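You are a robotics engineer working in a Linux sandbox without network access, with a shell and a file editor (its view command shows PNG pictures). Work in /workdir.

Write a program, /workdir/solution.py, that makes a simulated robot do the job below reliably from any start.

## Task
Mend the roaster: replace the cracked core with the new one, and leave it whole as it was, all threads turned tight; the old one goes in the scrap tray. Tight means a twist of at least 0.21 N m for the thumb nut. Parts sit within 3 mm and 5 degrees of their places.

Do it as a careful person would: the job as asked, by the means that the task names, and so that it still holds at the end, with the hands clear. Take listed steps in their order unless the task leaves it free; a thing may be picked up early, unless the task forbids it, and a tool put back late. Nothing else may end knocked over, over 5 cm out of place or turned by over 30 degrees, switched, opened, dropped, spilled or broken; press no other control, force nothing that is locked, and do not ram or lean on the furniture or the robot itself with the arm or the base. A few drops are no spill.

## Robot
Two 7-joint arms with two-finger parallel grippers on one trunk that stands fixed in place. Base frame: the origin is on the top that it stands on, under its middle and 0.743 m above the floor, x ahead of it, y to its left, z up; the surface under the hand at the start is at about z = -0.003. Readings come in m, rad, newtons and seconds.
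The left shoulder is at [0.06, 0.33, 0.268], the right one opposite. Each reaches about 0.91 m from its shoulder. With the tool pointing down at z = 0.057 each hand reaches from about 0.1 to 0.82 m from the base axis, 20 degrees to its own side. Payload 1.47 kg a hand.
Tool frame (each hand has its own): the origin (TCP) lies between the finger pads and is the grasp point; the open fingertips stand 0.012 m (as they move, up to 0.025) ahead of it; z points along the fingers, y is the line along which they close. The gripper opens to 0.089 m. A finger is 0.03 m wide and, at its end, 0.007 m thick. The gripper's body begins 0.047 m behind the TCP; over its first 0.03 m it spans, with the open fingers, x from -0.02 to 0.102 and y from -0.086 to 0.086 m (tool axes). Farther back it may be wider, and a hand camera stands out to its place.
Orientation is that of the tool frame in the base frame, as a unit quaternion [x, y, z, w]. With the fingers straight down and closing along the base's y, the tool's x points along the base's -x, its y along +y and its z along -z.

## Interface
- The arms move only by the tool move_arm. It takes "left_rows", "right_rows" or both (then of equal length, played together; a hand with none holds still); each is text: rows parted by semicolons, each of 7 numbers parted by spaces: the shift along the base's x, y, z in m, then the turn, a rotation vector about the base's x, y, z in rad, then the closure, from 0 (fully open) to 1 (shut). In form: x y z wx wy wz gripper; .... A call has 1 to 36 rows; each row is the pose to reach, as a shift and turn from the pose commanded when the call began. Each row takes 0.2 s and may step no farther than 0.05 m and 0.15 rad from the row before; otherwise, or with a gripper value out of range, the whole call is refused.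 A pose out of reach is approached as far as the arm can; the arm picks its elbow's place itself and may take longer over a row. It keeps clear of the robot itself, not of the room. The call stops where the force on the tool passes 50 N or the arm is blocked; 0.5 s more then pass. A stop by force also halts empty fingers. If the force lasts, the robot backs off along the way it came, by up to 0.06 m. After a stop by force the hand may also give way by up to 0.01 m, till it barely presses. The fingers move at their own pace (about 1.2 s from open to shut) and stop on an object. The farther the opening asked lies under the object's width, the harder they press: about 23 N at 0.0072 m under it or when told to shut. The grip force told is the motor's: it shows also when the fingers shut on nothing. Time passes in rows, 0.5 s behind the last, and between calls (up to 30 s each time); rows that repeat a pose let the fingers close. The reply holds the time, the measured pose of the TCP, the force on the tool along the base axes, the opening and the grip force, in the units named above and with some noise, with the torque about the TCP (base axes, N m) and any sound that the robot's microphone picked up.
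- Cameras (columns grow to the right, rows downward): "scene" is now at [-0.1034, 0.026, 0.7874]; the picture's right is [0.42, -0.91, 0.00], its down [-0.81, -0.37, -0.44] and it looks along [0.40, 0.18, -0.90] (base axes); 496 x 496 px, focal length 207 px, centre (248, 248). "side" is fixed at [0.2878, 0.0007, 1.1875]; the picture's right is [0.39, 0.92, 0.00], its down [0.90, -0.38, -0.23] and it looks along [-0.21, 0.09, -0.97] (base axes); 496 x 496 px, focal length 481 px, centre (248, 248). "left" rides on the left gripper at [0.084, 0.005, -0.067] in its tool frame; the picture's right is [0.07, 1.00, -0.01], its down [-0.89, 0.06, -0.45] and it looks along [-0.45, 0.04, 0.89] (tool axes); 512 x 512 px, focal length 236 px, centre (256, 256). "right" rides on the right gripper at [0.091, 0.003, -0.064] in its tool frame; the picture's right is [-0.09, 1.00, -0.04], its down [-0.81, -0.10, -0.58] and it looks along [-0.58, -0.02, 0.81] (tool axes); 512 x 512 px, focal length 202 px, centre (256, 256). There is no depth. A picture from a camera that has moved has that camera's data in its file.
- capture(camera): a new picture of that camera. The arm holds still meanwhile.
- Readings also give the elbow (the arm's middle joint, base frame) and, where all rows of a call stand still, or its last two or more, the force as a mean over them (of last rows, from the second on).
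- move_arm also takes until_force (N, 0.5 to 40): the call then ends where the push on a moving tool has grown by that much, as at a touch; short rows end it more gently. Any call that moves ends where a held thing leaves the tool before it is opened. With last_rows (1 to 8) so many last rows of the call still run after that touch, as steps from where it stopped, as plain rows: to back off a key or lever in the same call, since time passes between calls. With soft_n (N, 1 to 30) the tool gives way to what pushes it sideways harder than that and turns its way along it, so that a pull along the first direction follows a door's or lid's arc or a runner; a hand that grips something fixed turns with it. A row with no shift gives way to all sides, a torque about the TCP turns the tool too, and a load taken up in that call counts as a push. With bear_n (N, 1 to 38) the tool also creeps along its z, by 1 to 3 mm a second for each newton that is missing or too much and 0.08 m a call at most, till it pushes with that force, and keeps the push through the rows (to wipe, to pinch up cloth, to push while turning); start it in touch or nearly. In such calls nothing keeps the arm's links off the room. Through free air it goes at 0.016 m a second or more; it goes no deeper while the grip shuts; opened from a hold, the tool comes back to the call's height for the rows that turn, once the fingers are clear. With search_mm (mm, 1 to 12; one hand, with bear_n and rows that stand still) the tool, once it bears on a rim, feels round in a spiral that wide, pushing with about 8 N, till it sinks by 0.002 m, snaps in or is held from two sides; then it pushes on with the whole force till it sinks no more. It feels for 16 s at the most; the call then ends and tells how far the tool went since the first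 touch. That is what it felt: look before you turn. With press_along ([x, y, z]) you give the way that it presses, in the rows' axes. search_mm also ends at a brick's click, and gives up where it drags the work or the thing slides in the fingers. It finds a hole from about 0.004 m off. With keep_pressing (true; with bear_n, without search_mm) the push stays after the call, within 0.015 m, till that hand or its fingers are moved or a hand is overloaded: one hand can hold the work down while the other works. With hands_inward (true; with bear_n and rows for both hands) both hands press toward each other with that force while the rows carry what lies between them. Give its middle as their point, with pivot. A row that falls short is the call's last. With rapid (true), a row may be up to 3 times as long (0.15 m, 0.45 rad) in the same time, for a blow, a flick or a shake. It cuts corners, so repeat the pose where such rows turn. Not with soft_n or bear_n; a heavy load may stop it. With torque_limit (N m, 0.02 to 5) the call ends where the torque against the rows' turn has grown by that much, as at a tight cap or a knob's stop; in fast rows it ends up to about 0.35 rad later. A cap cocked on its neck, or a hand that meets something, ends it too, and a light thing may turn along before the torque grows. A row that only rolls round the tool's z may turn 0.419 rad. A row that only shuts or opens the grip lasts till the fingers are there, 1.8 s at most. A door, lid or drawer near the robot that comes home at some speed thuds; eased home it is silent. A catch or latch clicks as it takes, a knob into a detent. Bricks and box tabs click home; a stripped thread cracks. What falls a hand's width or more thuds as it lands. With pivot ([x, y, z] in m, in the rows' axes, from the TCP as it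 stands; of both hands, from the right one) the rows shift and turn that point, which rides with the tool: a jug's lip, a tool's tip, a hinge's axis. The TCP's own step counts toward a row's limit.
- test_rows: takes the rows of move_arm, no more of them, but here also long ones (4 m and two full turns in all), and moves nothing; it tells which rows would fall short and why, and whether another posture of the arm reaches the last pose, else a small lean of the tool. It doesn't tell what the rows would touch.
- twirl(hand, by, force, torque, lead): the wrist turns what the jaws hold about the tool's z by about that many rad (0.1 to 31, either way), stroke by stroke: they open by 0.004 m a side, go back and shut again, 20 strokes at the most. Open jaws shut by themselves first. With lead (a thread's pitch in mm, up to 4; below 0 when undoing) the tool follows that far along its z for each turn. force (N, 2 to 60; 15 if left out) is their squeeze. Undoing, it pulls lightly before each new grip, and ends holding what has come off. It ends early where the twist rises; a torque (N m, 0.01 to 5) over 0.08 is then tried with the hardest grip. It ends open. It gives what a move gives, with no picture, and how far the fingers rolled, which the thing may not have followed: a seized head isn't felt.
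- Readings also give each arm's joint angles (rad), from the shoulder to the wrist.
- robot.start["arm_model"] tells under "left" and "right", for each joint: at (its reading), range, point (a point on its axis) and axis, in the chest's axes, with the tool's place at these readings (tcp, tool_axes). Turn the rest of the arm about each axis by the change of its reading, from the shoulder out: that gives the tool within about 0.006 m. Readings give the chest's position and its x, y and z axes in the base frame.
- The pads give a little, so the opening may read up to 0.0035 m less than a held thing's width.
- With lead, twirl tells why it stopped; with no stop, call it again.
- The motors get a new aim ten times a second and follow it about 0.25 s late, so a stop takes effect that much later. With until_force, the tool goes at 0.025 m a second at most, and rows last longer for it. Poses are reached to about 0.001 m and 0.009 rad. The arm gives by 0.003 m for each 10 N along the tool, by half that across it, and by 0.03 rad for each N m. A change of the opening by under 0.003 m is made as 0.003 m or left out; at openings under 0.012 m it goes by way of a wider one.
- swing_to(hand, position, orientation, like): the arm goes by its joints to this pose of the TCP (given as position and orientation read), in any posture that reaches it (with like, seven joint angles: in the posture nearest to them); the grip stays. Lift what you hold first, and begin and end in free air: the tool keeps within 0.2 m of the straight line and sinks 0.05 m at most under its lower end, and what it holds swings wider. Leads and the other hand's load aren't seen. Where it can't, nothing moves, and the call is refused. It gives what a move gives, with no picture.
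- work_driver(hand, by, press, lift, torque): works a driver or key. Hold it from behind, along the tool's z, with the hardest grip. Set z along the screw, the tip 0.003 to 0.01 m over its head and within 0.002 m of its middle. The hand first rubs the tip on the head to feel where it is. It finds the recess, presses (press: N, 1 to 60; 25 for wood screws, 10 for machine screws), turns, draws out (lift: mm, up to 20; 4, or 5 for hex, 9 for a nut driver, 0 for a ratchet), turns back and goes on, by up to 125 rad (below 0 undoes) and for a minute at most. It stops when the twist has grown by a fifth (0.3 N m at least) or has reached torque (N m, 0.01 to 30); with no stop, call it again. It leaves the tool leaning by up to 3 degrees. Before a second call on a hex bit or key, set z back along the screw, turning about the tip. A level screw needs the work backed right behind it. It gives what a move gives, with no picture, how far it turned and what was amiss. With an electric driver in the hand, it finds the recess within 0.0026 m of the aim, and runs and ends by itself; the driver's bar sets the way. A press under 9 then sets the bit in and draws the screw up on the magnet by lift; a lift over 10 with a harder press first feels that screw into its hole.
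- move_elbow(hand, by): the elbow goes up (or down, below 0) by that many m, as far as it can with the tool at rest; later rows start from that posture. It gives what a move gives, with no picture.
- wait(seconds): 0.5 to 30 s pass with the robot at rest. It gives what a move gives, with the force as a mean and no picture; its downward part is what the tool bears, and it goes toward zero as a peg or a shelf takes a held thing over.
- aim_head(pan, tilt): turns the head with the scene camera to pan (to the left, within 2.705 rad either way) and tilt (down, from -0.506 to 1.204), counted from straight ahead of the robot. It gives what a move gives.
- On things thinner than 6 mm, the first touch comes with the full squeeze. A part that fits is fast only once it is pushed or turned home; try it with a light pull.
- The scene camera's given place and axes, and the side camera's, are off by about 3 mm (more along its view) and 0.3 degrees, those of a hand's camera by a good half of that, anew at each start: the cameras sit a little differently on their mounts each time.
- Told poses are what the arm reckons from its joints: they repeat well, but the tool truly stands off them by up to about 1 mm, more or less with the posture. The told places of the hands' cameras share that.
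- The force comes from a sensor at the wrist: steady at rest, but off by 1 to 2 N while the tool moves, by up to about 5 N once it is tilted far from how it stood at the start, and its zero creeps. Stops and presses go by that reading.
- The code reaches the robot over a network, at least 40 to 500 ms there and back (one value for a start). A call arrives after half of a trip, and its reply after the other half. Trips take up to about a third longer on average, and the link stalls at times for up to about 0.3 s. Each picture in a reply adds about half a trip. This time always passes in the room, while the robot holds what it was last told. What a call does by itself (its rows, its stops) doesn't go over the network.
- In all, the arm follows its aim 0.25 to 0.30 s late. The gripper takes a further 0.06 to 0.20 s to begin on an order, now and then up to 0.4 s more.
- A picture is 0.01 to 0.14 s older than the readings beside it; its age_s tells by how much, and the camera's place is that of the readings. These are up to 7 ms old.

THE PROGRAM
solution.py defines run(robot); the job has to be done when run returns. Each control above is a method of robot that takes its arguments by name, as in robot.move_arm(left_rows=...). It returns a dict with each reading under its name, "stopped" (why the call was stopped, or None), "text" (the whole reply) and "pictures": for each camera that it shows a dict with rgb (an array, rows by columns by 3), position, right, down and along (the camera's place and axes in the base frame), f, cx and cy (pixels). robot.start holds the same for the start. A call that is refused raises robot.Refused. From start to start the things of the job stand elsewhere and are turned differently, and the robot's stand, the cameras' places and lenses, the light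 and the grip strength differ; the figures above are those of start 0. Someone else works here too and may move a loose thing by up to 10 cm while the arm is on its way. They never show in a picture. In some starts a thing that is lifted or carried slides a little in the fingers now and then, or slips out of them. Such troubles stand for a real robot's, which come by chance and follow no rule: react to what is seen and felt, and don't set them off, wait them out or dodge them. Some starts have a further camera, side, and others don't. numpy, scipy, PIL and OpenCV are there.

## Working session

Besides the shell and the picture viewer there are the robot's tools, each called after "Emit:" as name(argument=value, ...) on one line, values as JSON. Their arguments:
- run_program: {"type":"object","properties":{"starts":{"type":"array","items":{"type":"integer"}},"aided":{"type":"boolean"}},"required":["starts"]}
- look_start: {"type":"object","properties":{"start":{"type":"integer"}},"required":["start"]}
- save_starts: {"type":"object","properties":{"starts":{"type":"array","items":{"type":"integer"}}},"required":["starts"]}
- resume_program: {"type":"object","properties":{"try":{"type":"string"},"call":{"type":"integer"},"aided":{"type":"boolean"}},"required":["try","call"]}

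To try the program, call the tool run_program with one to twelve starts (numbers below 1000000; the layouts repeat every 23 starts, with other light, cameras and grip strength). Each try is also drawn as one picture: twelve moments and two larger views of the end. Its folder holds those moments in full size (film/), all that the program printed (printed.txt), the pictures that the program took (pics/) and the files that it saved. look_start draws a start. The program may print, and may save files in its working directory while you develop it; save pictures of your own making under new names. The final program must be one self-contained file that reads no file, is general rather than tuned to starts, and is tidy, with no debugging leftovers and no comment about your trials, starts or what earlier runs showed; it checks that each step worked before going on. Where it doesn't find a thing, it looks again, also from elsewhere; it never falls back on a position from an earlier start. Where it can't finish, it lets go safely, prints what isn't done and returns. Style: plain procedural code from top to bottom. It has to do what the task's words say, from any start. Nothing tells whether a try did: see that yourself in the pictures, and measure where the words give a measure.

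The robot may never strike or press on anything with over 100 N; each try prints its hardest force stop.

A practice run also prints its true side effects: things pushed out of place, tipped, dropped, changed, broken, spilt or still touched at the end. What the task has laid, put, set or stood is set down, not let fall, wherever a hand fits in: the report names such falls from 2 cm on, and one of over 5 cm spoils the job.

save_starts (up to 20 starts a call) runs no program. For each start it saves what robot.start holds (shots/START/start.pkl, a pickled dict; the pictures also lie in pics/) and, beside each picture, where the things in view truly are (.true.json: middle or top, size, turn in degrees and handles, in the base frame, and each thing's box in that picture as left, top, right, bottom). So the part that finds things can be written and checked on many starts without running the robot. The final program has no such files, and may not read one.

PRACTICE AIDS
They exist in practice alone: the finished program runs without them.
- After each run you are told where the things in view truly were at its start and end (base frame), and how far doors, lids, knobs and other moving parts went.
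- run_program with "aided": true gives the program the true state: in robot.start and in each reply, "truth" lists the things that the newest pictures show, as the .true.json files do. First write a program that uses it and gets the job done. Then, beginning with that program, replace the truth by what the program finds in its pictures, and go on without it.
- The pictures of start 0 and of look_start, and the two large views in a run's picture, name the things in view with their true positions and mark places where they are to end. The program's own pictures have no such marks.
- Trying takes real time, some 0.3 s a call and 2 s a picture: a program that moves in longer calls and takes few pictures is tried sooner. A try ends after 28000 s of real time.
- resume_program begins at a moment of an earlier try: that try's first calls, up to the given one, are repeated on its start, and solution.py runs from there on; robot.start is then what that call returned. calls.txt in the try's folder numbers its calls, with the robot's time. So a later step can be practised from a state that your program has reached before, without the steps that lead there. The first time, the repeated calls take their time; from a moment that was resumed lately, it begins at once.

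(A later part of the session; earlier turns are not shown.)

View /workdir/runs/062_start129/film.png

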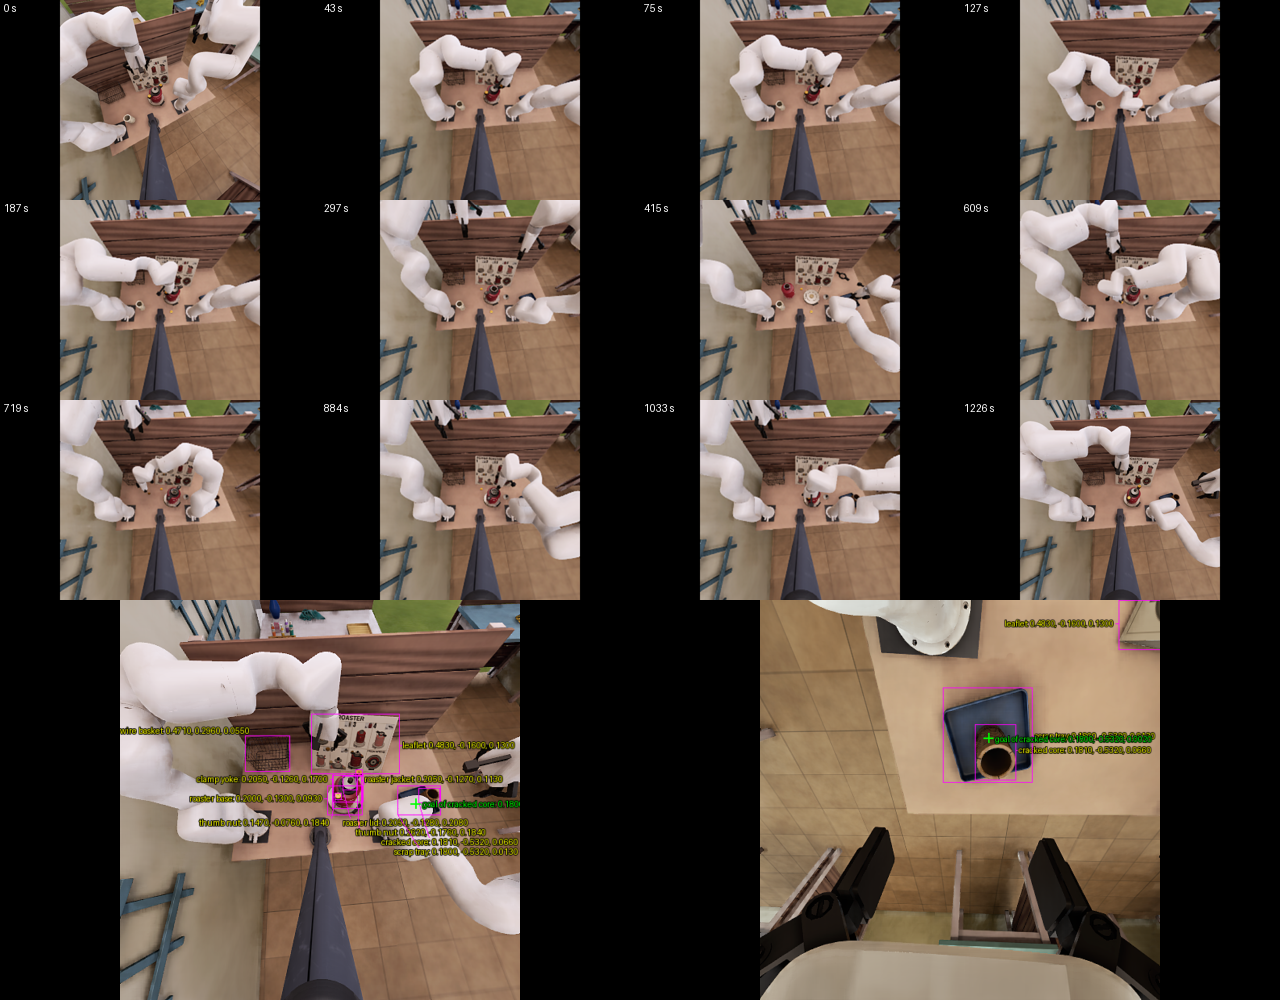

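```bash
cd /workdir && cat src/50_looking.py
```

```text
# ----------------------------------------------------------- looking about

YAWS = np.linspace(-np.pi, np.pi, 16, endpoint=False)


def view_plan(target, height, span):
    """A plan that passes an empty hand's camera over a place."""
    columns = np.vstack([np.c_[centres[0], radii + 0.03][:UPPER_ARM]
                         for centres, radii in map(arm_balls, ARMS)])
    ways, costs = [], []
    for tool in map(pointing_down, YAWS):
        for back in (-0.5 * span, 0.3 * span):
            middle = at_height(target, height) + back * tool[:, 0]
            ways.append([(middle + way * span / 2 * tool[:, 1], tool) for way in (1, -1)])
            eye = middle + tool @ ARMS["left"]["eye"]
            sight = (target - eye) / np.linalg.norm(target - eye)
            costs.append(0.03 * meets_balls(eye, sight, columns))
    costs = costs + STATE["dice"].uniform(0, 0.004, len(ways))
    plans = [best_plan(hand, ways, np.vstack([outfit_of(hand), finger_balls(FULL_GAP)]),
                       costs=costs + len(parts_that_are(hand)), tries=200) for hand in ARMS]
    return max(filter(None, plans), key=lambda plan: plan["score"], default=None)


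def look_over(target, height, span=0.1):
    """Two pictures side by side from over a place; none where no hand gets there."""
    for extra in (0.0, 0.05, 0.1):
        plan = view_plan(target, height + extra, span)
        if plan and travel(plan):
            hand = plan["hand"]
            if ARMS[hand]["closure"] and not parts_that_are(hand):
                move(hand, gap=FULL_GAP)
            first = look(hand)
            move(hand, *plan["way"][1])
            return [first, look(hand)]
    return []


def seek(what, spotted, wanted):
    """Look at the most wanted places of the table in turn, until pictures show the thing."""
    wanted = np.float32(wanted * STATE["top"] * np.where(STATE["clutter"] > 0, 1.0, 0.03))
    for _ in range(10):
        cell = cv2.GaussianBlur(wanted, (0, 0), 12).argmax()
        target = grid_at(STATE["table"]).reshape(-1, 3)[cell]
        views = look_over(target, 0.27)
        if views and spotted(views):
            return
        wanted *= 1 - 0.9 * np.exp(-(apart(GRID.T, target).T / 0.2) ** 4)
    raise Setback(f"the {what} is nowhere to be seen")


def nearness(place):
    return np.exp(-apart(GRID.T, place).T / 0.1)


def on_map(cells, places):
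    """A map's values at some places."""
    return sample(cells, (places[:, 1::-1] - GRID[0, 0, ::-1]) / CELL)


def vacant(name, places):
    """Those of some places on the table where no other part is known to stand."""
    others = [b for other in set(THINGS) - {name} for b in THINGS[other]["blocks"]]
    return places[(on_map(STATE["top"], places) > 0) & (block_distances(places, others).min(1) > 0.008)]


def take_stock(views):
    """Map what pictures show; True once the tray and the new core are both known."""
    for view in views:
        if "tray" not in STATE:
            spot_tray(view)
        if "new core" not in THINGS:
            places = vacant("new core", grid_at(STATE["table"])[STATE["top"]][::2])
            find(["new core"], [view], places)
        add_to_map(view)
    return "tray" in STATE and "new core" in THINGS


def measure_roaster():
    """Take the roaster's size and the table's height from two pictures side by side."""
    whole = parts_that_are("seated")
    for height in (0.27, 0.3, 0.33):
        views = look_over(on_part("base", UP * 0.17), height)
        if views and (fit(whole, views, level_spread(whole, 0.004, 0.02, 0.003, 0.01), least=0.6) >= 0.6
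                      or find(whole, views[1:], places_round(pose_of("base")[0], 0.13, 0.004))):
            if fit(whole, views, level_spread(whole, 0.001, 0.01, 0.003, 0.015), least=0.65) >= 0.65:
                STATE["table"] = SHAPES["table"][0][-1] = pose_of("base")[0][2]
                return views
    raise Setback("the roaster cannot be made out from near by")


def survey(robot):
    """Find the table, the roaster, the new core and the tray."""
    for hand in ARMS:
        as_view(hand, robot.start["pictures"][hand])
    views = [as_view("scene", robot.start["pictures"]["scene"])]
    outside = [name for name in PARTS if "core" not in name]
    for pan in (0.0, 0.9, -0.9, 2.2, -2.2):
        call("aim_head", pan=pan, tilt=1.2)
        views.append(look("scene"))
        if find(outside, views[-2:], places_round(UP * STATE["table"], 0.7, 0.008), growth=0.04):
            break
    else:
        raise Setback("the roaster is nowhere to be seen")
    set_out_room(*fit_table(views))
    take_stock(views)
    if not take_stock(measure_roaster() + [look("scene")]):
        near = np.exp(-(apart(GRID.T, 0.1 * STATE["back"]).T / 0.6) ** 2)
        seek("new core" if "tray" in STATE else "scrap tray", take_stock, (1.05 - STATE["seen"]) * near)
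    draw_map(STATE["mapped"])
    return True


def fit_roaster(names, views):
    """Correct the pose of the roaster, which may have slid on the table; True where it is seen."""
    shift_model(names, UP * (STATE["table"] - pose_of("base")[0][2]))
    share = fit(names, views, level_spread(names, 0.0015, 0.012, 0.0007), least=0.5)
    if share < 0.7:
        wider = fit(names, views, level_spread(names, 0.006, 0.07), least=max(share + 0.08, 0.5))
        share = wider if wider >= share + 0.08 else share
    return share >= 0.5


def recheck_roaster(views):
    """Correct the roaster's pose, and seek it where need be; True where it has stayed put."""
    seated, before = parts_that_are("seated"), pose_of("base")[0]
    if fit_roaster(seated, views):
        return apart(before, pose_of("base")[0]) < 0.006
    places = places_round(before, 0.13, 0.004)
    if not find(seated, views[-1:], places):
        seek("roaster", lambda others: find(seated, others, places), nearness(before))
    return False


def recheck_tray():
    """Look for the tray from above; True where it has stayed put."""
    before = STATE["tray"]
    seek("scrap tray", lambda views: any(map(spot_tray, views)), nearness(before))
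    return apart(before, STATE["tray"]) < 0.015


def least_share(name):
    """How much of a part's outline has to show; a nut stands out little on the yoke or on its side."""
    return 0.42 if "nut" in name and (name in parts_that_are("seated") or has_fallen_over(name)) else 0.55


def recheck_part(name, views):
    """Correct the pose of a part that stands somewhere; True where it has stayed put."""
    if THINGS[name]["where"] == "seated":
        if not recheck_roaster(views):
            return False
        spread = level_spread([name], 0.0007, 0.01)
    else:
        spread = level_spread([name], 0.003, 0.04, 0.001)
    (before, axes), least = pose_of(name), least_share(name)
    if tilt_of(name) > 0.02:
        spread = free_spread(name, 0.002, 0.04)
    if fit([name], views, spread, axes, middle_of(name), least=least) < least:
        places = places_round(at_height(before, STATE["table"]), 0.15, 0.003)
        lose(name)
        find([name], views[-1:], vacant(name, places))
        return False
    return apart(before, pose_of(name)[0]) < 0.012


def recheck_neighbours(spot, view):
    """Follow up the loose parts round a spot; True where none is seen to have been moved."""
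    for name in parts_that_are("loose"):
        before = pose_of(name)[0]
        if (apart(before, spot) < 0.25 and shown(name, [view]) > 0.5
                and fit([name], [view], level_spread([name], 0.002), least=2.0) < 0.45
                and find([name], [view], vacant(name, places_round(before, 0.12, 0.003)))
                and apart(before, pose_of(name)[0]) > 0.015):
            return False
    return True


def recheck_hold(name, view):
    """Correct how a part sits in the fingers; False where the picture does not tell."""
    arm, turn = ARMS[view["camera"]], 0.0 if is_round([name]) else 0.008
    tool, pads = arm["tool"], arm["position"] + 0.018 * arm["tool"][:, 2]
    pitch = 0.004 if PARTS[name][0] in ("nut", "lid") else 0.03
    place, axes = pose_of(name)
    best = fit([name], [view], [0.0004, 0.0003, 0.002, 0.004, pitch, turn, 0], tool, pads)
    if best > 0.66:
        return True
    best, kept = best + 0.05, THINGS[name]
    for sway in about(np.outer([0.0, 0.2, -0.2, 0.4, -0.4, 0.6, -0.6], tool[:, 1])):
        set_pose(name, pads + sway @ (place - pads), sway @ axes)
        for reach in (1.0, 0.3):
            spread = reach * np.array([0.003, 0.0005, 0.005, 0.01, 0.09, turn, 0])
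            share = fit([name], [view], spread, tool, pads, least=0.0)
        if share > max(best, 0.55):
            best, kept = share, THINGS[name]
    THINGS[name] = kept
    return best > 0.55


def resting_places(name, views):
    """The places under a hand, on the table or on other things, where a part may have landed."""
    middle = at_height(np.mean([view["tcp"] for view in views], axis=0), STATE["table"])
    places = places_round(middle, 0.25, 0.003)
    flats = [flat_tones(view, STATE["table"] + 0.4 * kind_of(name)["width"]) for view in views]
    plain = np.any([unlike_table(flat) < 0.2 for flat in flats], axis=0)
    likely = (depth_in(plain) <= 1.3 * kind_of(name).get("bore", 0.0)) & (STATE["clutter"] > -0.02)
    if name == "jacket":
        red = np.any([(flat - table_tone(flat))[..., 1] > 0.3 for flat in flats], axis=0)
        likely &= depth_in(~opened(red, 0.01)) < 0.03
    places = places[on_map(likely & inside(SHAPES["table"], -0.3), places) > 0]
    blocks = np.array([b for other in THINGS if "rod" not in other for b in THINGS[other]["blocks"]])
    under = block_distances(places - UP * 0.4, blocks) < 0
    places[:, 2] = np.where(under, blocks[:, -1], STATE["table"]).max(1)
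    places[block_distances(places, SHAPES["tray"])[:, 0] < 0, 2] += TRAY_FLOOR
    for other in THINGS:
        if PARTS[other][0] == PARTS[name][0]:
            places = places[apart(places.T, middle_of(other)) > 0.8 * kind_of(name)["width"]]
    over_seat = seat_of(name) + np.outer(np.linspace(0, kind_of(name)["entry"] + 0.005, 6), UP)
    unseen = np.all([hidden(view, places + UP * 0.012) for view in views], axis=0)
    return np.vstack([over_seat, places[~unseen]])


def brass_among(views, places):
    """The one of some places where a nut's worth of brass shows most, if any does."""
    patch, yellows = places_round(UP * 0.01, 0.009, 0.003), []
    for view in views:
        _, red, blue = tones_round(view, places, patch).T
        yellow = table_tone(flat_tones(view, STATE["table"]))[2] - blue
        yellow = (np.minimum(yellow, 0.7) * (red < -0.75 * blue)).mean(0)
        yellows.append(np.where(hidden(view, places + UP * 0.012), np.nan, yellow))
    scores = np.nan_to_num(np.fmin.reduce(yellows)) * np.where(np.isnan(yellows).any(0), 0.7, 1.0)
    return places[scores.argmax()] if scores.max() > 0.2 else None


def nearest_places(places, place):
    return places[np.argsort(apart(places.T, place))[:100]]


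def make_out(name, views, places, least):
    """Look for a part, upright or not, at any of some places."""
    if not find([name], views, places, least=least):
        find_fallen(name, views, places, {"lid": 0.72, "nut": 0.42}.get(PARTS[name][0], least))
    elif PARTS[name][0] in ("nut", "yoke"):
        share = fit([name], views, level_spread([name], 0.001, 0.02, 0.003), least=0.0)
        if share < 0.83:
            find_fallen(name, views, nearest_places(places, middle_of(name)), share - 0.05)
    return name in THINGS


def spot_part(name, views):
    """Look for a lost part, and then from near by for the way it lies."""
    places = resting_places(name, views)
    if "nut" not in name:
        make_out(name, views, places, 0.55)
    elif (place := brass_among(views, places)) is not None:
        set_pose(name, place, np.eye(3), "loose")
    if name not in THINGS:
        return False
    middle, top = middle_of(name), max(b[-1] for b in THINGS[name]["blocks"])
    views = look_over(middle, top + 0.07, 0.06) or views
    del THINGS[name]
    if apart(middle, pose_of("base")[0]) < 0.1:
        fit_roaster(parts_that_are("seated"), views)
    if not make_out(name, views, nearest_places(places, middle), 0.6):
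        return False
    (place, axes), seat, where = pose_of(name), seat_of(name), "loose"
    if tilt_of(name) < 0.12:
        axes = about(UP * bearing(axes[:, 0]))
        if apart(place, seat) < 0.006 and place[2] < seat[2] + kind_of(name)["entry"] + 0.005:
            where = "seated"
    elif is_round([name]):
        tilt = np.pi if tilt_of(name) > 2.9 else tilt_of(name)
        axes = about(UP * bearing(-axes[:, 2])) @ about([0.0, -tilt, 0.0])
    set_pose(name, place, axes, where)
    return True


def trim_clutter(name, spare):
    """The clutter is mapped with its shadows; draw it back from a part that is seen to stand there."""
    place, radius = middle_of(name), STATE["scale"] * max(solid[5] for solid in kind_of(name)["solids"])
    overlap = radius + spare - on_map(STATE["clutter"], place[None])[0]
    STATE["clutter"] += max(overlap, 0.0) * np.exp(-(apart(GRID.T, place).T / 0.12) ** 2)
```

```bash
cd /workdir && cat src/20_motion.py
```

```text
# ------------------------------------------------------------------ motion

class Setback(Exception):
    """A step did not work out."""


def take_in(reply):
    """Keep the readings of a reply."""
    for hand, arm in ARMS.items():
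        if hand + "_position" in reply:
            arm.update(position=np.array(reply[hand + "_position"]),
                       tool=Rotation.from_quat(reply[hand + "_orientation"]).as_matrix(),
                       joints=np.array(reply[hand + "_joint angles"]),
                       gap=reply[hand + "_finger_gap"], squeeze=reply[hand + "_grip_force"],
                       force=np.array(reply.get(hand + "_mean force", reply[hand + "_wrist_force"])),
                       moment=np.array(reply[hand + "_moment"]))
    return reply


def call(control, **arguments):
    """Use one of the robot's controls; a refusal counts as a setback."""
    try:
        return take_in(getattr(STATE["robot"], control)(**arguments))
    except STATE["robot"].Refused as refusal:
        raise Setback(f"{control} was refused: {refusal}") from None


def grips(hand):
    """Whether the opening and the squeeze are those of a hold on what the hand went for."""
    arm = ARMS[hand]
    return arm["squeeze"] > 8 and abs(arm["gap"] - arm["width"]) < 0.006


def checked(hand, reply):
    """A reply, provided that it tells of no stop but one asked for and of no lost load."""
    if reply["stopped"] and "asked" not in reply["stopped"]:
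        raise Setback(f"the {hand} arm was {reply['stopped']}")
    for name in parts_that_are(hand):
        if not grips(hand):
            raise Setback(f"the {name} has left the {hand} hand")
    return reply


def note_aim(hand, position, tool):
    """Keep the pose that rows start from: the one last asked for, unless the arm did not get there."""
    arm = ARMS[hand]
    there = (np.linalg.norm(position - arm["position"]) < 0.004
             and np.linalg.norm(turn_between(tool, arm["tool"])) < 0.025)
    arm["aim"], arm["aimed tool"] = (position, tool) if there else (arm["position"], arm["tool"])
    return there


def closure_for(gap):
    return float(np.clip(1 - gap / FULL_GAP, 0, 1))


def play(hand, rows, **options):
    """Run rows of shift, turn and closure with one hand."""
    arm, last = ARMS[hand], np.array(rows[-1])
    text = "; ".join(" ".join(f"{value:.5f}" for value in row) for row in rows)
    reply = call("move_arm", **{hand + "_rows": text}, **options)
    arm["closure"], shift = last[6], last[:3]
    if not reply["stopped"]:
        there = note_aim(hand, arm["aim"] + shift, about(last[3:6]) @ arm["aimed tool"])
        if not there and "out of reach" in reply["text"]:
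            raise Setback(f"the {hand} arm falls short")
    elif "row's line" in reply["stopped"]:
        done = (arm["position"] - arm["aim"]) @ shift / (shift @ shift + 1e-12)
        note_aim(hand, arm["aim"] + done * shift, arm["aimed tool"])
    else:
        note_aim(hand, arm["position"], arm["tool"])
    return checked(hand, reply)


def move(hand, position=None, tool=None, gap=None, step=0.04, rest=0, **options):
    """Go straight to a pose; rest is the number of still rows at the end."""
    arm = ARMS[hand]
    shift = np.zeros(3) if position is None else position - arm["aim"]
    turn = np.zeros(3) if tool is None else turn_between(arm["aimed tool"], tool)
    closure = arm["closure"] if gap is None else closure_for(gap)
    count = max(np.linalg.norm(shift) / step, np.linalg.norm(turn) / 0.14)
    count = int(np.clip(np.ceil(count), 1, 36 - rest))
    shares = np.r_[np.arange(1, count + 1) / count, np.ones(rest)]
    return play(hand, [[*(shift * s), *(turn * s), closure] for s in shares], **options)


def rise(hand, distance, step=0.02, **options):
    return move(hand, ARMS[hand]["aim"] + UP * distance, step=step, **options)


def lower(hand, distance, step=0.0015):
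    """Go down by a distance at most; True where something is felt, twice over, on the way."""
    bottom = ARMS[hand]["position"][2] - distance
    for _ in range(3):
        height = ARMS[hand]["aim"][2]
        if not rise(hand, bottom - height, step, until_force=3.0)["stopped"]:
            return False
        if ARMS[hand]["position"][2] > height - 0.001:
            break
    return True


def seed_postures(hand, positions, tools):
    """For each pose, a random posture that nearly reaches it."""
    pool = random_postures(hand, 6000)
    axes, origins = chain(hand, pool)
    have, want = origins[:, 8] - ARMS[hand]["shoulder"], positions - ARMS[hand]["shoulder"]
    misfit = cdist(np.c_[np.hypot(*want.T[:2]), want[:, 2]], np.c_[np.hypot(*have.T[:2]), have[:, 2]])
    nearest = np.argpartition(misfit, 60, axis=1)
    drawn = nearest[np.arange(len(want)), STATE["dice"].integers(60, size=len(want))]
    swivel = bearing(want.T) - bearing(have[drawn].T)
    roll = bearing(tools[:, :, 0].T) - bearing(axes[drawn, 8, :, 0].T) - swivel
    seeds = pool[drawn]
    seeds[:, 0] = wrapped(seeds[:, 0] - SIDE[hand] * swivel)
    seeds[:, 6] = wrapped(seeds[:, 6] + SIDE[hand] * roll)
    return seeds


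def follow(hand, joints, positions, tools):
    """The postures that rows pass through, from each start along its list of poses."""
    sweep, worst = [], 0.0
    for k in range(positions.shape[1]):
        before = max(k - 1, 0)
        shift = positions[:, k] - positions[:, before]
        turn = turn_between(tools[:, before], tools[:, k])
        count = int(max(np.abs(shift).max() / 0.045, np.abs(turn).max() / 0.35)) + 1
        for share in np.arange(1, count + 1) / count:
            joints, miss = solve_joints(hand, joints, positions[:, before] + share * shift,
                                        about(share * turn) @ tools[:, before], 3 if k else 7)
            sweep.append(joints)
            worst = np.maximum(worst, miss)
    return np.stack(sweep, 1), worst < 0.002


def joint_distance(first, second):
    return np.linalg.norm(np.subtract(second, first) * JOINT_WEIGHTS, axis=-1)


def try_postures(hand, seeds, ways, outfit, skip):
    """For each posture and its way, the postures that it leads through and the least room on them."""
    positions, tools = (np.array([[pose[k] for pose in way] for way in ways]) for k in (0, 1))
    sweeps, reached = follow(hand, seeds, positions, tools)
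    room = np.where(reached & is_easy(sweeps[:, 0]), AMPLE_ROOM, -1.0)
    for k in range(sweeps.shape[1]):
        hopeful = np.flatnonzero(room > -0.01)
        if len(hopeful):
            here = slack(hand, sweeps[hopeful, k], outfit, skip, alone=True)
            room[hopeful] = np.minimum(room[hopeful], here)
    return sweeps, room


def best_plan(hand, ways, outfit, skip=(), costs=0.0, tries=400):
    """The best of several ways (lists of poses), with a posture that keeps it clear.

    Gives None where none is clear.
    """
    index = np.resize(np.arange(len(ways)), tries)
    seeds = seed_postures(hand, *map(np.array, zip(*(ways[i][0] for i in index))))
    seeds[:len(ways)] = ARMS[hand]["joints"]
    sweeps, room = try_postures(hand, seeds, [ways[i] for i in index], outfit, skip)
    if -0.01 < room.max() < 0.012:
        leaders = np.resize(np.argsort(-room)[:min(20, np.sum(room > -0.01))], 200)
        index, seeds = index[leaders], sweeps[leaders, 0]
        seeds[20:] += STATE["dice"].normal(size=(180, 7)) * 0.3
        sweeps, room = try_postures(hand, seeds, [ways[i] for i in index], outfit, skip)
    journey = joint_distance(ARMS[hand]["joints"], sweeps[:, 0])
    writhing = np.abs(np.diff(sweeps[:, :, :6], axis=1)).max(2, initial=0.0).sum(1)
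    twisting = (sweeps[:, 0, [2, 4]] ** 2).sum(1) + 2 * (np.abs(sweeps[:, 0, 1]) < 0.07)
    failures = (joint_distance(np.reshape(ARMS[hand]["dead ends"], (-1, 1, 7)), sweeps[:, 0]) < 0.8).sum(0)
    score = (room - 0.003 * journey - 0.002 * writhing - 0.001 * twisting - 0.02 * failures
             - np.maximum(ROOM_ENOUGH - room, 0.0) * 2 - np.broadcast_to(costs, len(ways))[index])
    best = np.where(room > 0, score, -np.inf).argmax()
    if room[best] <= 0:
        return None
    return {"hand": hand, "index": index[best], "way": ways[index[best]], "sweep": sweeps[best],
            "room": room[best], "score": score[best], "failures": failures[best],
            "outfit": outfit, "skip": skip}


def path_through(stops):
    """Postures close together along the swings from each stop to the next."""
    return np.vstack([np.linspace(first, second, int(joint_distance(first, second) / 0.035) + 3)
                      for first, second in zip(stops, stops[1:])])


def is_gentle(hand, first, second):
    """Whether a swing keeps the tool near its straight line, and a load upright."""
    axes, origins = chain(hand, np.linspace(first, second, 9))
    tcp, lean = origins[:, 8], np.arccos(np.clip(-axes[:, 8, 2, 2], -1, 1))
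    return (tcp[:, 2].min() > min(tcp[0, 2], tcp[-1, 2]) - 0.035
            and cdist(tcp, np.linspace(tcp[0], tcp[-1], 12)).min(1).max() < 0.15
            and lean.max() < max(lean[0], lean[-1]) + (0.15 if parts_that_are(hand) else 0.4))


def legs(hand, first, second):
    """The stops of the fewest gentle swings from one posture to another, or None."""
    for count in range(1, 5):
        stops = np.linspace(first, second, count + 1)
        stops[1:-1] = levelled(hand, stops[1:-1])
        if is_easy(stops[1:-1]).all() and all(is_gentle(hand, *ends) for ends in zip(stops, stops[1:])):
            return stops
    return None


def swing_is_clear(hand, first, second, outfit, alone, margin):
    """Whether the way from one posture to another keeps its distance from everything."""
    stops = legs(hand, first, second)
    if stops is None:
        return False
    path = path_through(stops)
    steps = np.arange(len(path))
    for some in (np.r_[steps[::5], -1], steps):
        room = slack(hand, path[some], outfit, alone=alone)
        eased = np.minimum(room[0] + 0.002 * steps, room[-1] + 0.002 * steps[::-1]) - 0.004
        wanted = np.clip(min(room[0], room[-1]) - 0.002, NARROW_MARGIN, margin)
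        if (room < np.minimum(eased, wanted)[some]).any():
            return False
    return True


def grow(hand, tree, target, allowed):
    """Add a step toward a posture to a tree of routes; gives the new route, if any."""
    route = tree[joint_distance([route[-1] for route in tree], target).argmin()]
    distance = joint_distance(route[-1], target)
    if distance > 0.7:
        target = levelled(hand, [route[-1] + (target - route[-1]) * 0.55 / distance])[0]
    if allowed(route[-1], target):
        tree.append(route + [target])
        return tree[-1]
    return None


def find_route(hand, goal, alone, patience=5000):
    """The stops on the way to a posture: by way of lifts, or else by two random trees that meet.

    The trees also grow toward postures that the arm has come by, and in the end through narrow gaps.
    """
    outfit, dice, ends = outfit_of(hand), STATE["dice"], np.array([ARMS[hand]["joints"], goal])
    least, margin = max(slack(hand, ends, outfit, alone=alone).min(), NARROW_MARGIN), SWING_MARGIN

    def clear(first, second):
        return swing_is_clear(hand, first, second, outfit, alone, margin)

    def allowed(first, second):
        return (is_easy(second) and slack(hand, second, outfit, alone=alone)[0] >= min(least, margin)
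                and clear(first, second))

    axes, origins = chain(hand, ends)
    lifts = np.outer([0.04, 0.08, 0.13, 0.19, 0.26], UP)
    trees = [[[end]] + [[end, up] for up in solve_joints(hand, [end] * 5, tcp + lifts, tool, 6)[0]
                        if allowed(end, up)]
             for end, tcp, tool in zip(ends, origins[:, 8], axes[:, 8])]
    pairs = sorted(((out, back[::-1]) for out in trees[0] for back in trees[1]),
                   key=lambda pair: route_length(pair[0] + pair[1]))
    routes = next(([out + home] for out, home in pairs if clear(out[-1], home[0])), [])
    for turn in range(0 if routes else patience):
        own, other = trees[turn % 2], trees[1 - turn % 2]
        margin = SWING_MARGIN if turn < 1200 else NARROW_MARGIN
        target = own[dice.integers(len(own))][-1] + dice.uniform(0.15, 0.9) * dice.normal(size=7)
        if turn % 5 == 0:
            target = dice.choice([goal] + ARMS[hand]["trail"]) + 0.05 * dice.normal(size=7)
        out = back = grow(hand, own, levelled(hand, [target])[0], allowed)
        for _ in range(12):
            back = back and grow(hand, other, out[-1], allowed)
            if back and back[-1] is out[-1]:
                routes.append(shortened((out + back[-2::-1])[::1 - 2 * (turn % 2)], clear))
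                break
        if routes and len(routes) + turn / 100 > 6:
            break
    if not routes:
        return None
    best = min(routes, key=route_length)
    return [ends[0]] + [stop for pair in zip(best, best[1:]) for stop in legs(hand, *pair)[1:]]


def shortened(stops, clear):
    """A route without the stops that can be passed by."""
    route, here = [stops[0]], 0
    while here < len(stops) - 1:
        here = next(k for k in range(len(stops) - 1, here, -1)
                    if k == here + 1 or clear(stops[here], stops[k]))
        route.append(stops[here])
    return route


def route_length(stops):
    return (0.3 + joint_distance(stops[:-1], stops[1:])).sum()


def swing(hand, first, second):
    """Swing from one posture to another, but go by rows where the robot finds that too near to itself."""
    axes, origins = chain(hand, second)
    position, tool = origins[0, 8], axes[0, 8]
    try:
        reply = call("swing_to", hand=hand, position=position.round(5).tolist(),
                     orientation=Rotation.from_matrix(tool).as_quat().round(6).tolist(),
                     like=second.round(4).tolist())
    except Setback:
        if joint_distance(first, second) < 0.15:
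            move(hand, position, tool, step=0.02)
        else:
            swing(hand, first, (first + second) / 2)
            swing(hand, (first + second) / 2, second)
    else:
        note_aim(hand, position, tool)
        checked(hand, reply)


def swing_along(hand, stops):
    """Swing through some postures; False where the arm strays from them."""
    for joints in stops:
        ARMS[hand]["trail"].append(joints)
        swing(hand, ARMS[hand]["joints"], joints)
        if np.abs(ARMS[hand]["joints"] - joints).max() > 0.14:
            return False
    return True


def make_way(hand, postures, outfit):
    """Take the other arm out of the space that this one needs; False where it is still in it."""
    other = OTHER[hand]
    centres, radii = arm_balls(hand, postures, outfit)
    needed = (centres[:, UPPER_ARM:].reshape(-1, 3), np.tile(radii[UPPER_ARM:], len(postures)))

    def distances(joints):
        own, own_radii = arm_balls(other, joints)
        return np.concatenate([ball_distances(own[k:k + 40, UPPER_ARM:], own_radii[UPPER_ARM:], *needed)
                               for k in range(0, len(own), 40)])

    now = ARMS[other]["joints"]
    present = distances(now)[0]
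    if present > 0.045:
        return True
    near = levelled(other, now + STATE["dice"].normal(size=(400, 7)) * 0.5)
    rests = np.vstack([near[is_easy(near)], random_postures(other, 800)])
    rests[:, 6] = np.clip(now[6], -2.7, 2.7)
    room = slack(other, rests, outfit_of(other))
    usable = (room > 0.004) & (chain(other, rests)[1][:, 8, 2] > 0.22)
    rests, room = rests[usable], room[usable]
    gaps = distances(np.vstack([rests, now]))[:-1]
    score = (np.minimum(gaps, 0.07) + 0.2 * np.minimum(gaps, 0.15) + np.minimum(room, 0.025)
             - 0.012 * joint_distance(now, rests))
    score[gaps < present + 0.008] = -np.inf
    for patience in (100, 100, 300, 300, 1200):
        if score.max(initial=-np.inf) == -np.inf:
            break
        rest = rests[score.argmax()]
        route = find_route(other, rest, False, patience)
        if route and swing_along(other, route[1:]):
            break
        score -= 0.03 * (joint_distance(rests, rest) < 0.8) * (route is None)
    return distances(ARMS[other]["joints"])[0] >= SELF_MARGIN


def travel(plan):
    """Swing to the beginning of a plan, with the other arm out of the way; False where there is no route."""
    hand, sweep = plan["hand"], plan["sweep"]
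    outfit = np.vstack([outfit_of(hand), plan["outfit"]])
    STATE["plan"] = plan
    for _ in range(6):
        route = find_route(hand, sweep[0], alone=True)
        if route and not make_way(hand, np.vstack([path_through(route)[::4], sweep]), outfit):
            route = make_way(hand, sweep, outfit) and find_route(hand, sweep[0], alone=False)
        if not route:
            break
        if swing_along(hand, route[1:]) or still_clear(plan):
            return True
    give_up_plan()
    return False


def give_up_plan():
    """Note that the latest plan has failed, so that another is chosen next."""
    plan = STATE.pop("plan", None)
    if plan:
        ARMS[plan["hand"]]["dead ends"].append(plan["sweep"][0])


def still_clear(plan):
    """Whether the hand is at a plan's beginning, in a posture that serves as well."""
    hand = plan["hand"]
    positions, tools = (np.array([part]) for part in zip(*plan["way"]))
    if np.linalg.norm(positions[0, 0] - ARMS[hand]["position"]) > 0.005:
        return False
    sweeps, reached = follow(hand, ARMS[hand]["joints"], positions, tools)
    room = slack(hand, sweeps[0], plan["outfit"], plan["skip"]).min()
    return reached[0] and room > plan["room"] / 2
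```

```bash
cd /workdir && cat src/10_model.py
```

```text
"""Mend the roaster: strip it, scrap the cracked core, fit the new one, rebuild it.

The head and the hands' cameras map the table and find the parts, by laying
models of them on the edges in the pictures. Each grip and each swing is planned
against that map. Each step is checked by eye or by feel; after a setback the
hands draw back and the step is taken up again from how things then stand.
"""

from itertools import product, takewhile

import cv2
import numpy as np
from scipy import ndimage
from scipy.spatial.distance import cdist
from scipy.spatial.transform import Rotation

STATE = {}   # the robot, the table and the roaster's measures
ARMS = {}    # for each hand: its aim, readings, camera and load
THINGS = {}  # for each part of the roaster: where it is
SHAPES = {}  # for each other thing in the room: the blocks that stand for it


# ---------------------------------------------------------------- geometry

UP = np.array([0.0, 0.0, 1.0])


def about(vector):
    """The rotation matrix of a rotation vector."""
    return Rotation.from_rotvec(vector).as_matrix()


def turn_between(first, second):
    """The rotation vector that takes the first axes to the second."""
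    return Rotation.from_matrix(second @ np.swapaxes(first, -1, -2)).as_rotvec()


def pointing_down(yaw, lean=0.0):
    """Tool axes with the fingers down and the camera toward yaw.

    A lean tips the hand about its closing line, the wrist toward the camera.
    """
    return about(UP * yaw) @ about([0.0, lean, 0.0]) @ np.diag([1.0, -1.0, -1.0])


def heading(angle):
    return np.array([np.cos(angle), np.sin(angle), 0.0])


def bearing(vector):
    return np.arctan2(vector[1], vector[0])


def wrapped(angle, period=2 * np.pi):
    return (angle + period / 2) % period - period / 2


def at_height(point, z):
    return np.array([point[0], point[1], z])


def apart(first, second):
    """The level distance between two points."""
    return np.hypot(first[0] - second[0], first[1] - second[1])


# --------------------------------------------------------------- arm model

SIDE = {"left": 1.0, "right": -1.0}
OTHER = {"left": "right", "right": "left"}
FULL_GAP = 0.0887
FLANGE_TO_TCP = 0.1498
JOINT_STEPS = np.array([[0, 0, 0], [0, 0, 0], [0, 0, 0.293], [0.0525, 0, 0],
                        [-0.0775, 0, 0.3425], [0, 0, 0], [-0.076, 0, 0.097]])
JOINT_WEIGHTS = np.array([1.0, 1.2, 0.8, 0.8, 0.4, 0.4, 0.3])
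# Balls (link, x, y, z, radius) round the right arm; the left is its mirror image.
LINK_BALLS = np.array([
    [0, 0, 0, -0.24, 0.064], [0, -0.06, 0, -0.235, 0.03], [0, 0, 0, -0.18, 0.06],
    [0, 0, 0, -0.11, 0.05], [1, 0, 0, -0.085, 0.05], [1, 0, 0, -0.002, 0.06],
    [2, 0, 0.04, 0, 0.053], [2, 0, 0.072, 0, 0.055], [2, 0, 0.075, 0.06, 0.05],
    [2, 0, 0.07, 0.115, 0.052], [2, 0, 0.03, 0.115, 0.05], [2, 0, 0, 0.105, 0.048],
    [2, 0, 0, 0.16, 0.047], [3, 0, 0, -0.085, 0.047], [3, 0.01, 0.01, -0.04, 0.048],
    [3, 0.0525, 0.025, 0, 0.052], [3, 0.0525, -0.02, 0, 0.048], [4, 0, -0.063, 0, 0.053],
    [4, -0.038, -0.063, 0.042, 0.048], [4, -0.0775, -0.063, 0.085, 0.051],
    [4, -0.0775, 0, 0.09, 0.046], [4, -0.0775, 0, 0.145, 0.044], [5, 0, 0, -0.145, 0.044],
    [5, 0, -0.025, -0.105, 0.038], [5, 0, -0.062, -0.055, 0.034], [5, 0, -0.05, 0, 0.048],
    [6, 0, 0.015, 0, 0.048], [6, -0.04, 0.01, 0.012, 0.044], [6, -0.076, 0, 0.015, 0.045],
    [6, -0.076, 0, 0.065, 0.04]])
# Where the balls of each section begin; the hand's follow the links'.
UPPER_ARM, FOREARM, WRIST, BERTH, BODY, FINGERS = 6, 14, 23, 30, 38, 45
SELF_MARGIN, SWING_MARGIN, NARROW_MARGIN = 0.008, 0.02, 0.008
ROOM_ENOUGH, AMPLE_ROOM = 0.006, 0.025  # beyond the margins
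MAST_BALLS = np.array([[-0.01 - 0.145 * t, 0, 0.13 + 0.55 * t, 0.022]
                       for t in np.linspace(0, 1, 18)] + [[-0.135, 0, 0.8, 0.08]])


def chain(hand, joints):
    """Axes and origins of the eight links and the tool, for rows of joint angles."""
    joints = np.atleast_2d(joints)
    axes = np.empty((len(joints), 9, 3, 3))
    origins = np.empty((len(joints), 9, 3))
    axes[:, 0], origins[:, 0] = np.eye(3), ARMS[hand]["shoulder"]
    for i in range(7):
        origins[:, i + 1] = origins[:, i] + axes[:, i] @ JOINT_STEPS[i]
        a, b, sign = (2, 0, 1.0) if i % 2 else (0, 1, -SIDE[hand])
        cos, sin = np.cos(joints[:, i, None]), np.sin(sign * joints[:, i, None])
        axes[:, i + 1] = axes[:, i]
        axes[:, i + 1, :, a] = cos * axes[:, i, :, a] + sin * axes[:, i, :, b]
        axes[:, i + 1, :, b] = cos * axes[:, i, :, b] - sin * axes[:, i, :, a]
    axes[:, 8] = axes[:, 7] * [-1, -1, 1]
    origins[:, 8] = origins[:, 7] + FLANGE_TO_TCP * axes[:, 7, :, 2]
    return axes, origins


def solve_joints(hand, joints, position, tool, steps):
    """Bring each row of joint angles to a pose by the least motion; also gives the miss."""
    joints = np.atleast_2d(joints)
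    for step in range(steps + 1):
        axes, origins = chain(hand, joints)
        miss = np.c_[position - origins[:, 8], turn_between(axes[:, 8], tool)]
        if step == steps:
            break
        spins = -SIDE[hand] * axes[:, 1:8, :, 2]
        spins[:, 1::2] = axes[:, 2:8:2, :, 1]
        effects = np.concatenate([np.cross(spins, origins[:, 8:] - origins[:, 1:8]), spins], 2)
        normal = effects.transpose(0, 2, 1) @ effects + 1e-4 * np.eye(6)
        change = (effects @ np.linalg.solve(normal, miss[..., None]))[..., 0]
        change /= np.maximum(1.0, 2.0 * np.abs(change).max(1, keepdims=True))
        joints = np.clip(joints + change, *ARMS[hand]["range"])
    return joints, np.linalg.norm(miss, axis=1)


def levelled(hand, joints):
    """Much the same postures, with the fingers down and the upper arm not quite upright."""
    joints = np.array(joints)
    joints[:, 1] = np.copysign(np.maximum(np.abs(joints[:, 1]), 0.09), joints[:, 1])
    down = -chain(hand, joints)[0][:, 4, 2]
    joints[:, 4] = -SIDE[hand] * np.arctan2(down[:, 1], down[:, 0])
    joints[:, 5] = np.arccos(np.clip(down[:, 2], -1, 1))
    return joints


def is_easy(joints):
    """Which postures are well away from the wrist's singularity and from a flipped shoulder."""
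    return ((np.abs(joints[..., 2]) < 1.8) & (np.abs(joints[..., 4]) < 1.4)
            & (np.abs(joints[..., 5] - 1.15) < 0.9))


def random_postures(hand, count):
    """Up to so many easy postures with the fingers down."""
    low = [-2.95, -1.6, -1.8, 0.9, 0, 0, -2.9]
    high = [2.95, 1.3, 1.8, 3.05, 0, 0, 2.9]
    postures = levelled(hand, STATE["dice"].uniform(low, high, (count, 7)))
    return postures[is_easy(postures)]


def tip_reach(gap):
    """How far the fingertips stand ahead of the TCP at an opening."""
    return np.sqrt(0.055 ** 2 - (gap / 2 - 0.0089) ** 2) - 0.030


def finger_balls(gap):
    """Balls round both sides of the gripper, from its body to the corners of the fingertips."""
    y, z = gap / 2, tip_reach(gap)
    side = np.array([[0, 0.024, -0.088, 0.034], [0, y / 2 + 0.043, -0.07, 0.022],
                     [0, y + 0.002, z - 0.03, 0.015], [0, y + 0.02, z - 0.06, 0.018],
                     [0.009, y + 0.003, z - 0.006, 0.006], [-0.009, y + 0.003, z - 0.006, 0.006]])
    return np.c_[side, side * [1, -1, 1, 1]].reshape(-1, 4)


def hand_balls(hand, gap):
    """Balls (x, y, z, radius) round the hand, in tool axes.

    The first eight are the berth that the robot keeps from itself, which is
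    that of open fingers; then come the camera and the body, and last the fingers.
    """
    camera = ARMS[hand]["eye"] + [0.004, 0.0, -0.008]
    side = np.array([[0, 0.047, 0.017, 0.025], [0, 0.055, -0.054, 0.032], [0, 0.07, -0.071, 0.027]])
    return np.vstack([[-0.016, 0, -0.1, 0.06], [*camera, 0.028], side, side * [1, -1, 1, 1],
                      [*camera, 0.02], [0.065, 0, -0.095, 0.016], [0, 0, -0.128, 0.042], finger_balls(gap)])


def arm_balls(hand, joints=None, outfit=None):
    """Centres and radii of the balls round an arm; the outfit is its hand and load."""
    joints = ARMS[hand]["joints"] if joints is None else joints
    outfit = outfit_of(hand) if outfit is None else outfit
    balls = np.vstack([LINK_BALLS * [1, 1, -SIDE[hand], 1, 1],
                       np.c_[np.full(len(outfit), 8), outfit]])
    links = balls[:, 0].astype(int)
    axes, origins = chain(hand, joints)
    centres = origins[:, links] + np.einsum("nkij,kj->nki", axes[:, links], balls[:, 1:4])
    return centres, balls[:, 4]


def load_balls(name, hold):
    """Balls round a part in tool axes, given its pose in the tool's frame."""
    load = STATE["scale"] * np.array(kind_of(name)["balls"])
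    return np.c_[hold[0] + load[:, :3] @ hold[1].T, load[:, 3]]


def outfit_of(hand):
    return np.vstack([hand_balls(hand, ARMS[hand]["gap"])]
                     + [load_balls(name, hold_of(name)) for name in parts_that_are(hand)])


def block(centre, top, radius=0.0, length=0.0, width=0.0, yaw=0.0, foot=-1.0):
    """An upright box, grown by a radius; with no length or width it is a cylinder."""
    return [centre[0], centre[1], yaw, length / 2, width / 2, radius, foot, top]


def block_distances(points, blocks):
    """The distance from each point to each block."""
    x, y, yaw, half_length, half_width, radius, foot, top = np.array(blocks, np.float32).T
    points = points.astype(np.float32)[..., None]
    dx, dy, z = points[..., 0, :] - x, points[..., 1, :] - y, points[..., 2, :]
    along = np.abs(dx * np.cos(yaw) + dy * np.sin(yaw)) - half_length
    across = np.abs(dy * np.cos(yaw) - dx * np.sin(yaw)) - half_width
    level = corner_distance(along, across) - radius
    return corner_distance(level, np.maximum(foot - z, z - top))


def corner_distance(first, second):
    outside = np.sqrt(np.maximum(first, 0) ** 2 + np.maximum(second, 0) ** 2)
    return outside + np.minimum(np.maximum(first, second), 0)


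def ball_distances(centres, radii, others, other_radii):
    """For each posture, the least gap between its balls and some other balls."""
    gaps = (cdist(centres.reshape(-1, 3), others) - other_radii).min(1)
    return (gaps.reshape(centres.shape[:2]) - radii).min(1)


def obstacles(skip=()):
    """The blocks in the room, but for those that skip holds or names."""
    standing = {name: thing["blocks"] for name, thing in THINGS.items() if thing["where"] not in ARMS}
    return [b for name, blocks in {**SHAPES, **standing}.items() if name not in skip
            for b in blocks if b not in skip]


def slack(hand, joints, outfit, skip=(), alone=False):
    """For each posture, the room to spare beyond the safety margins, in m.

    The fingers and their load may touch the things named in skip; alone
    leaves out the moving links of the other arm.
    """
    joints = np.atleast_2d(joints)
    centres, radii = arm_balls(hand, joints, outfit)
    gaps = []
    for part, left_out, margin in ((slice(UPPER_ARM, BERTH), (), 0.01), (slice(BODY, FINGERS), (), 0.003),
                                   (slice(FINGERS, None), skip, 0.003)):
        nearest = np.minimum(block_distances(centres[:, part], obstacles(left_out)).min(2),
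                             clutter_distances(centres[:, part]))
        gaps.append((nearest - radii[part]).min(1) - margin)
    others, other_radii = arm_balls(OTHER[hand])
    fixed = np.vstack([np.c_[others[0], other_radii][:UPPER_ARM if alone else None], MAST_BALLS])
    gaps.append(ball_distances(centres[:, UPPER_ARM:], radii[UPPER_ARM:], fixed[:, :3], fixed[:, 3])
                - SELF_MARGIN)
    own = np.linalg.norm(centres[:, WRIST:, None] - centres[:, None, :FOREARM], axis=3)
    gaps.append((own - radii[WRIST:, None] - radii[:FOREARM]).min((1, 2)) - SELF_MARGIN)
    low, high = ARMS[hand]["range"]
    gaps.append(0.15 * (np.minimum(joints - low, high - joints).min(1) - 0.08))
    return np.min(gaps, axis=0)
```

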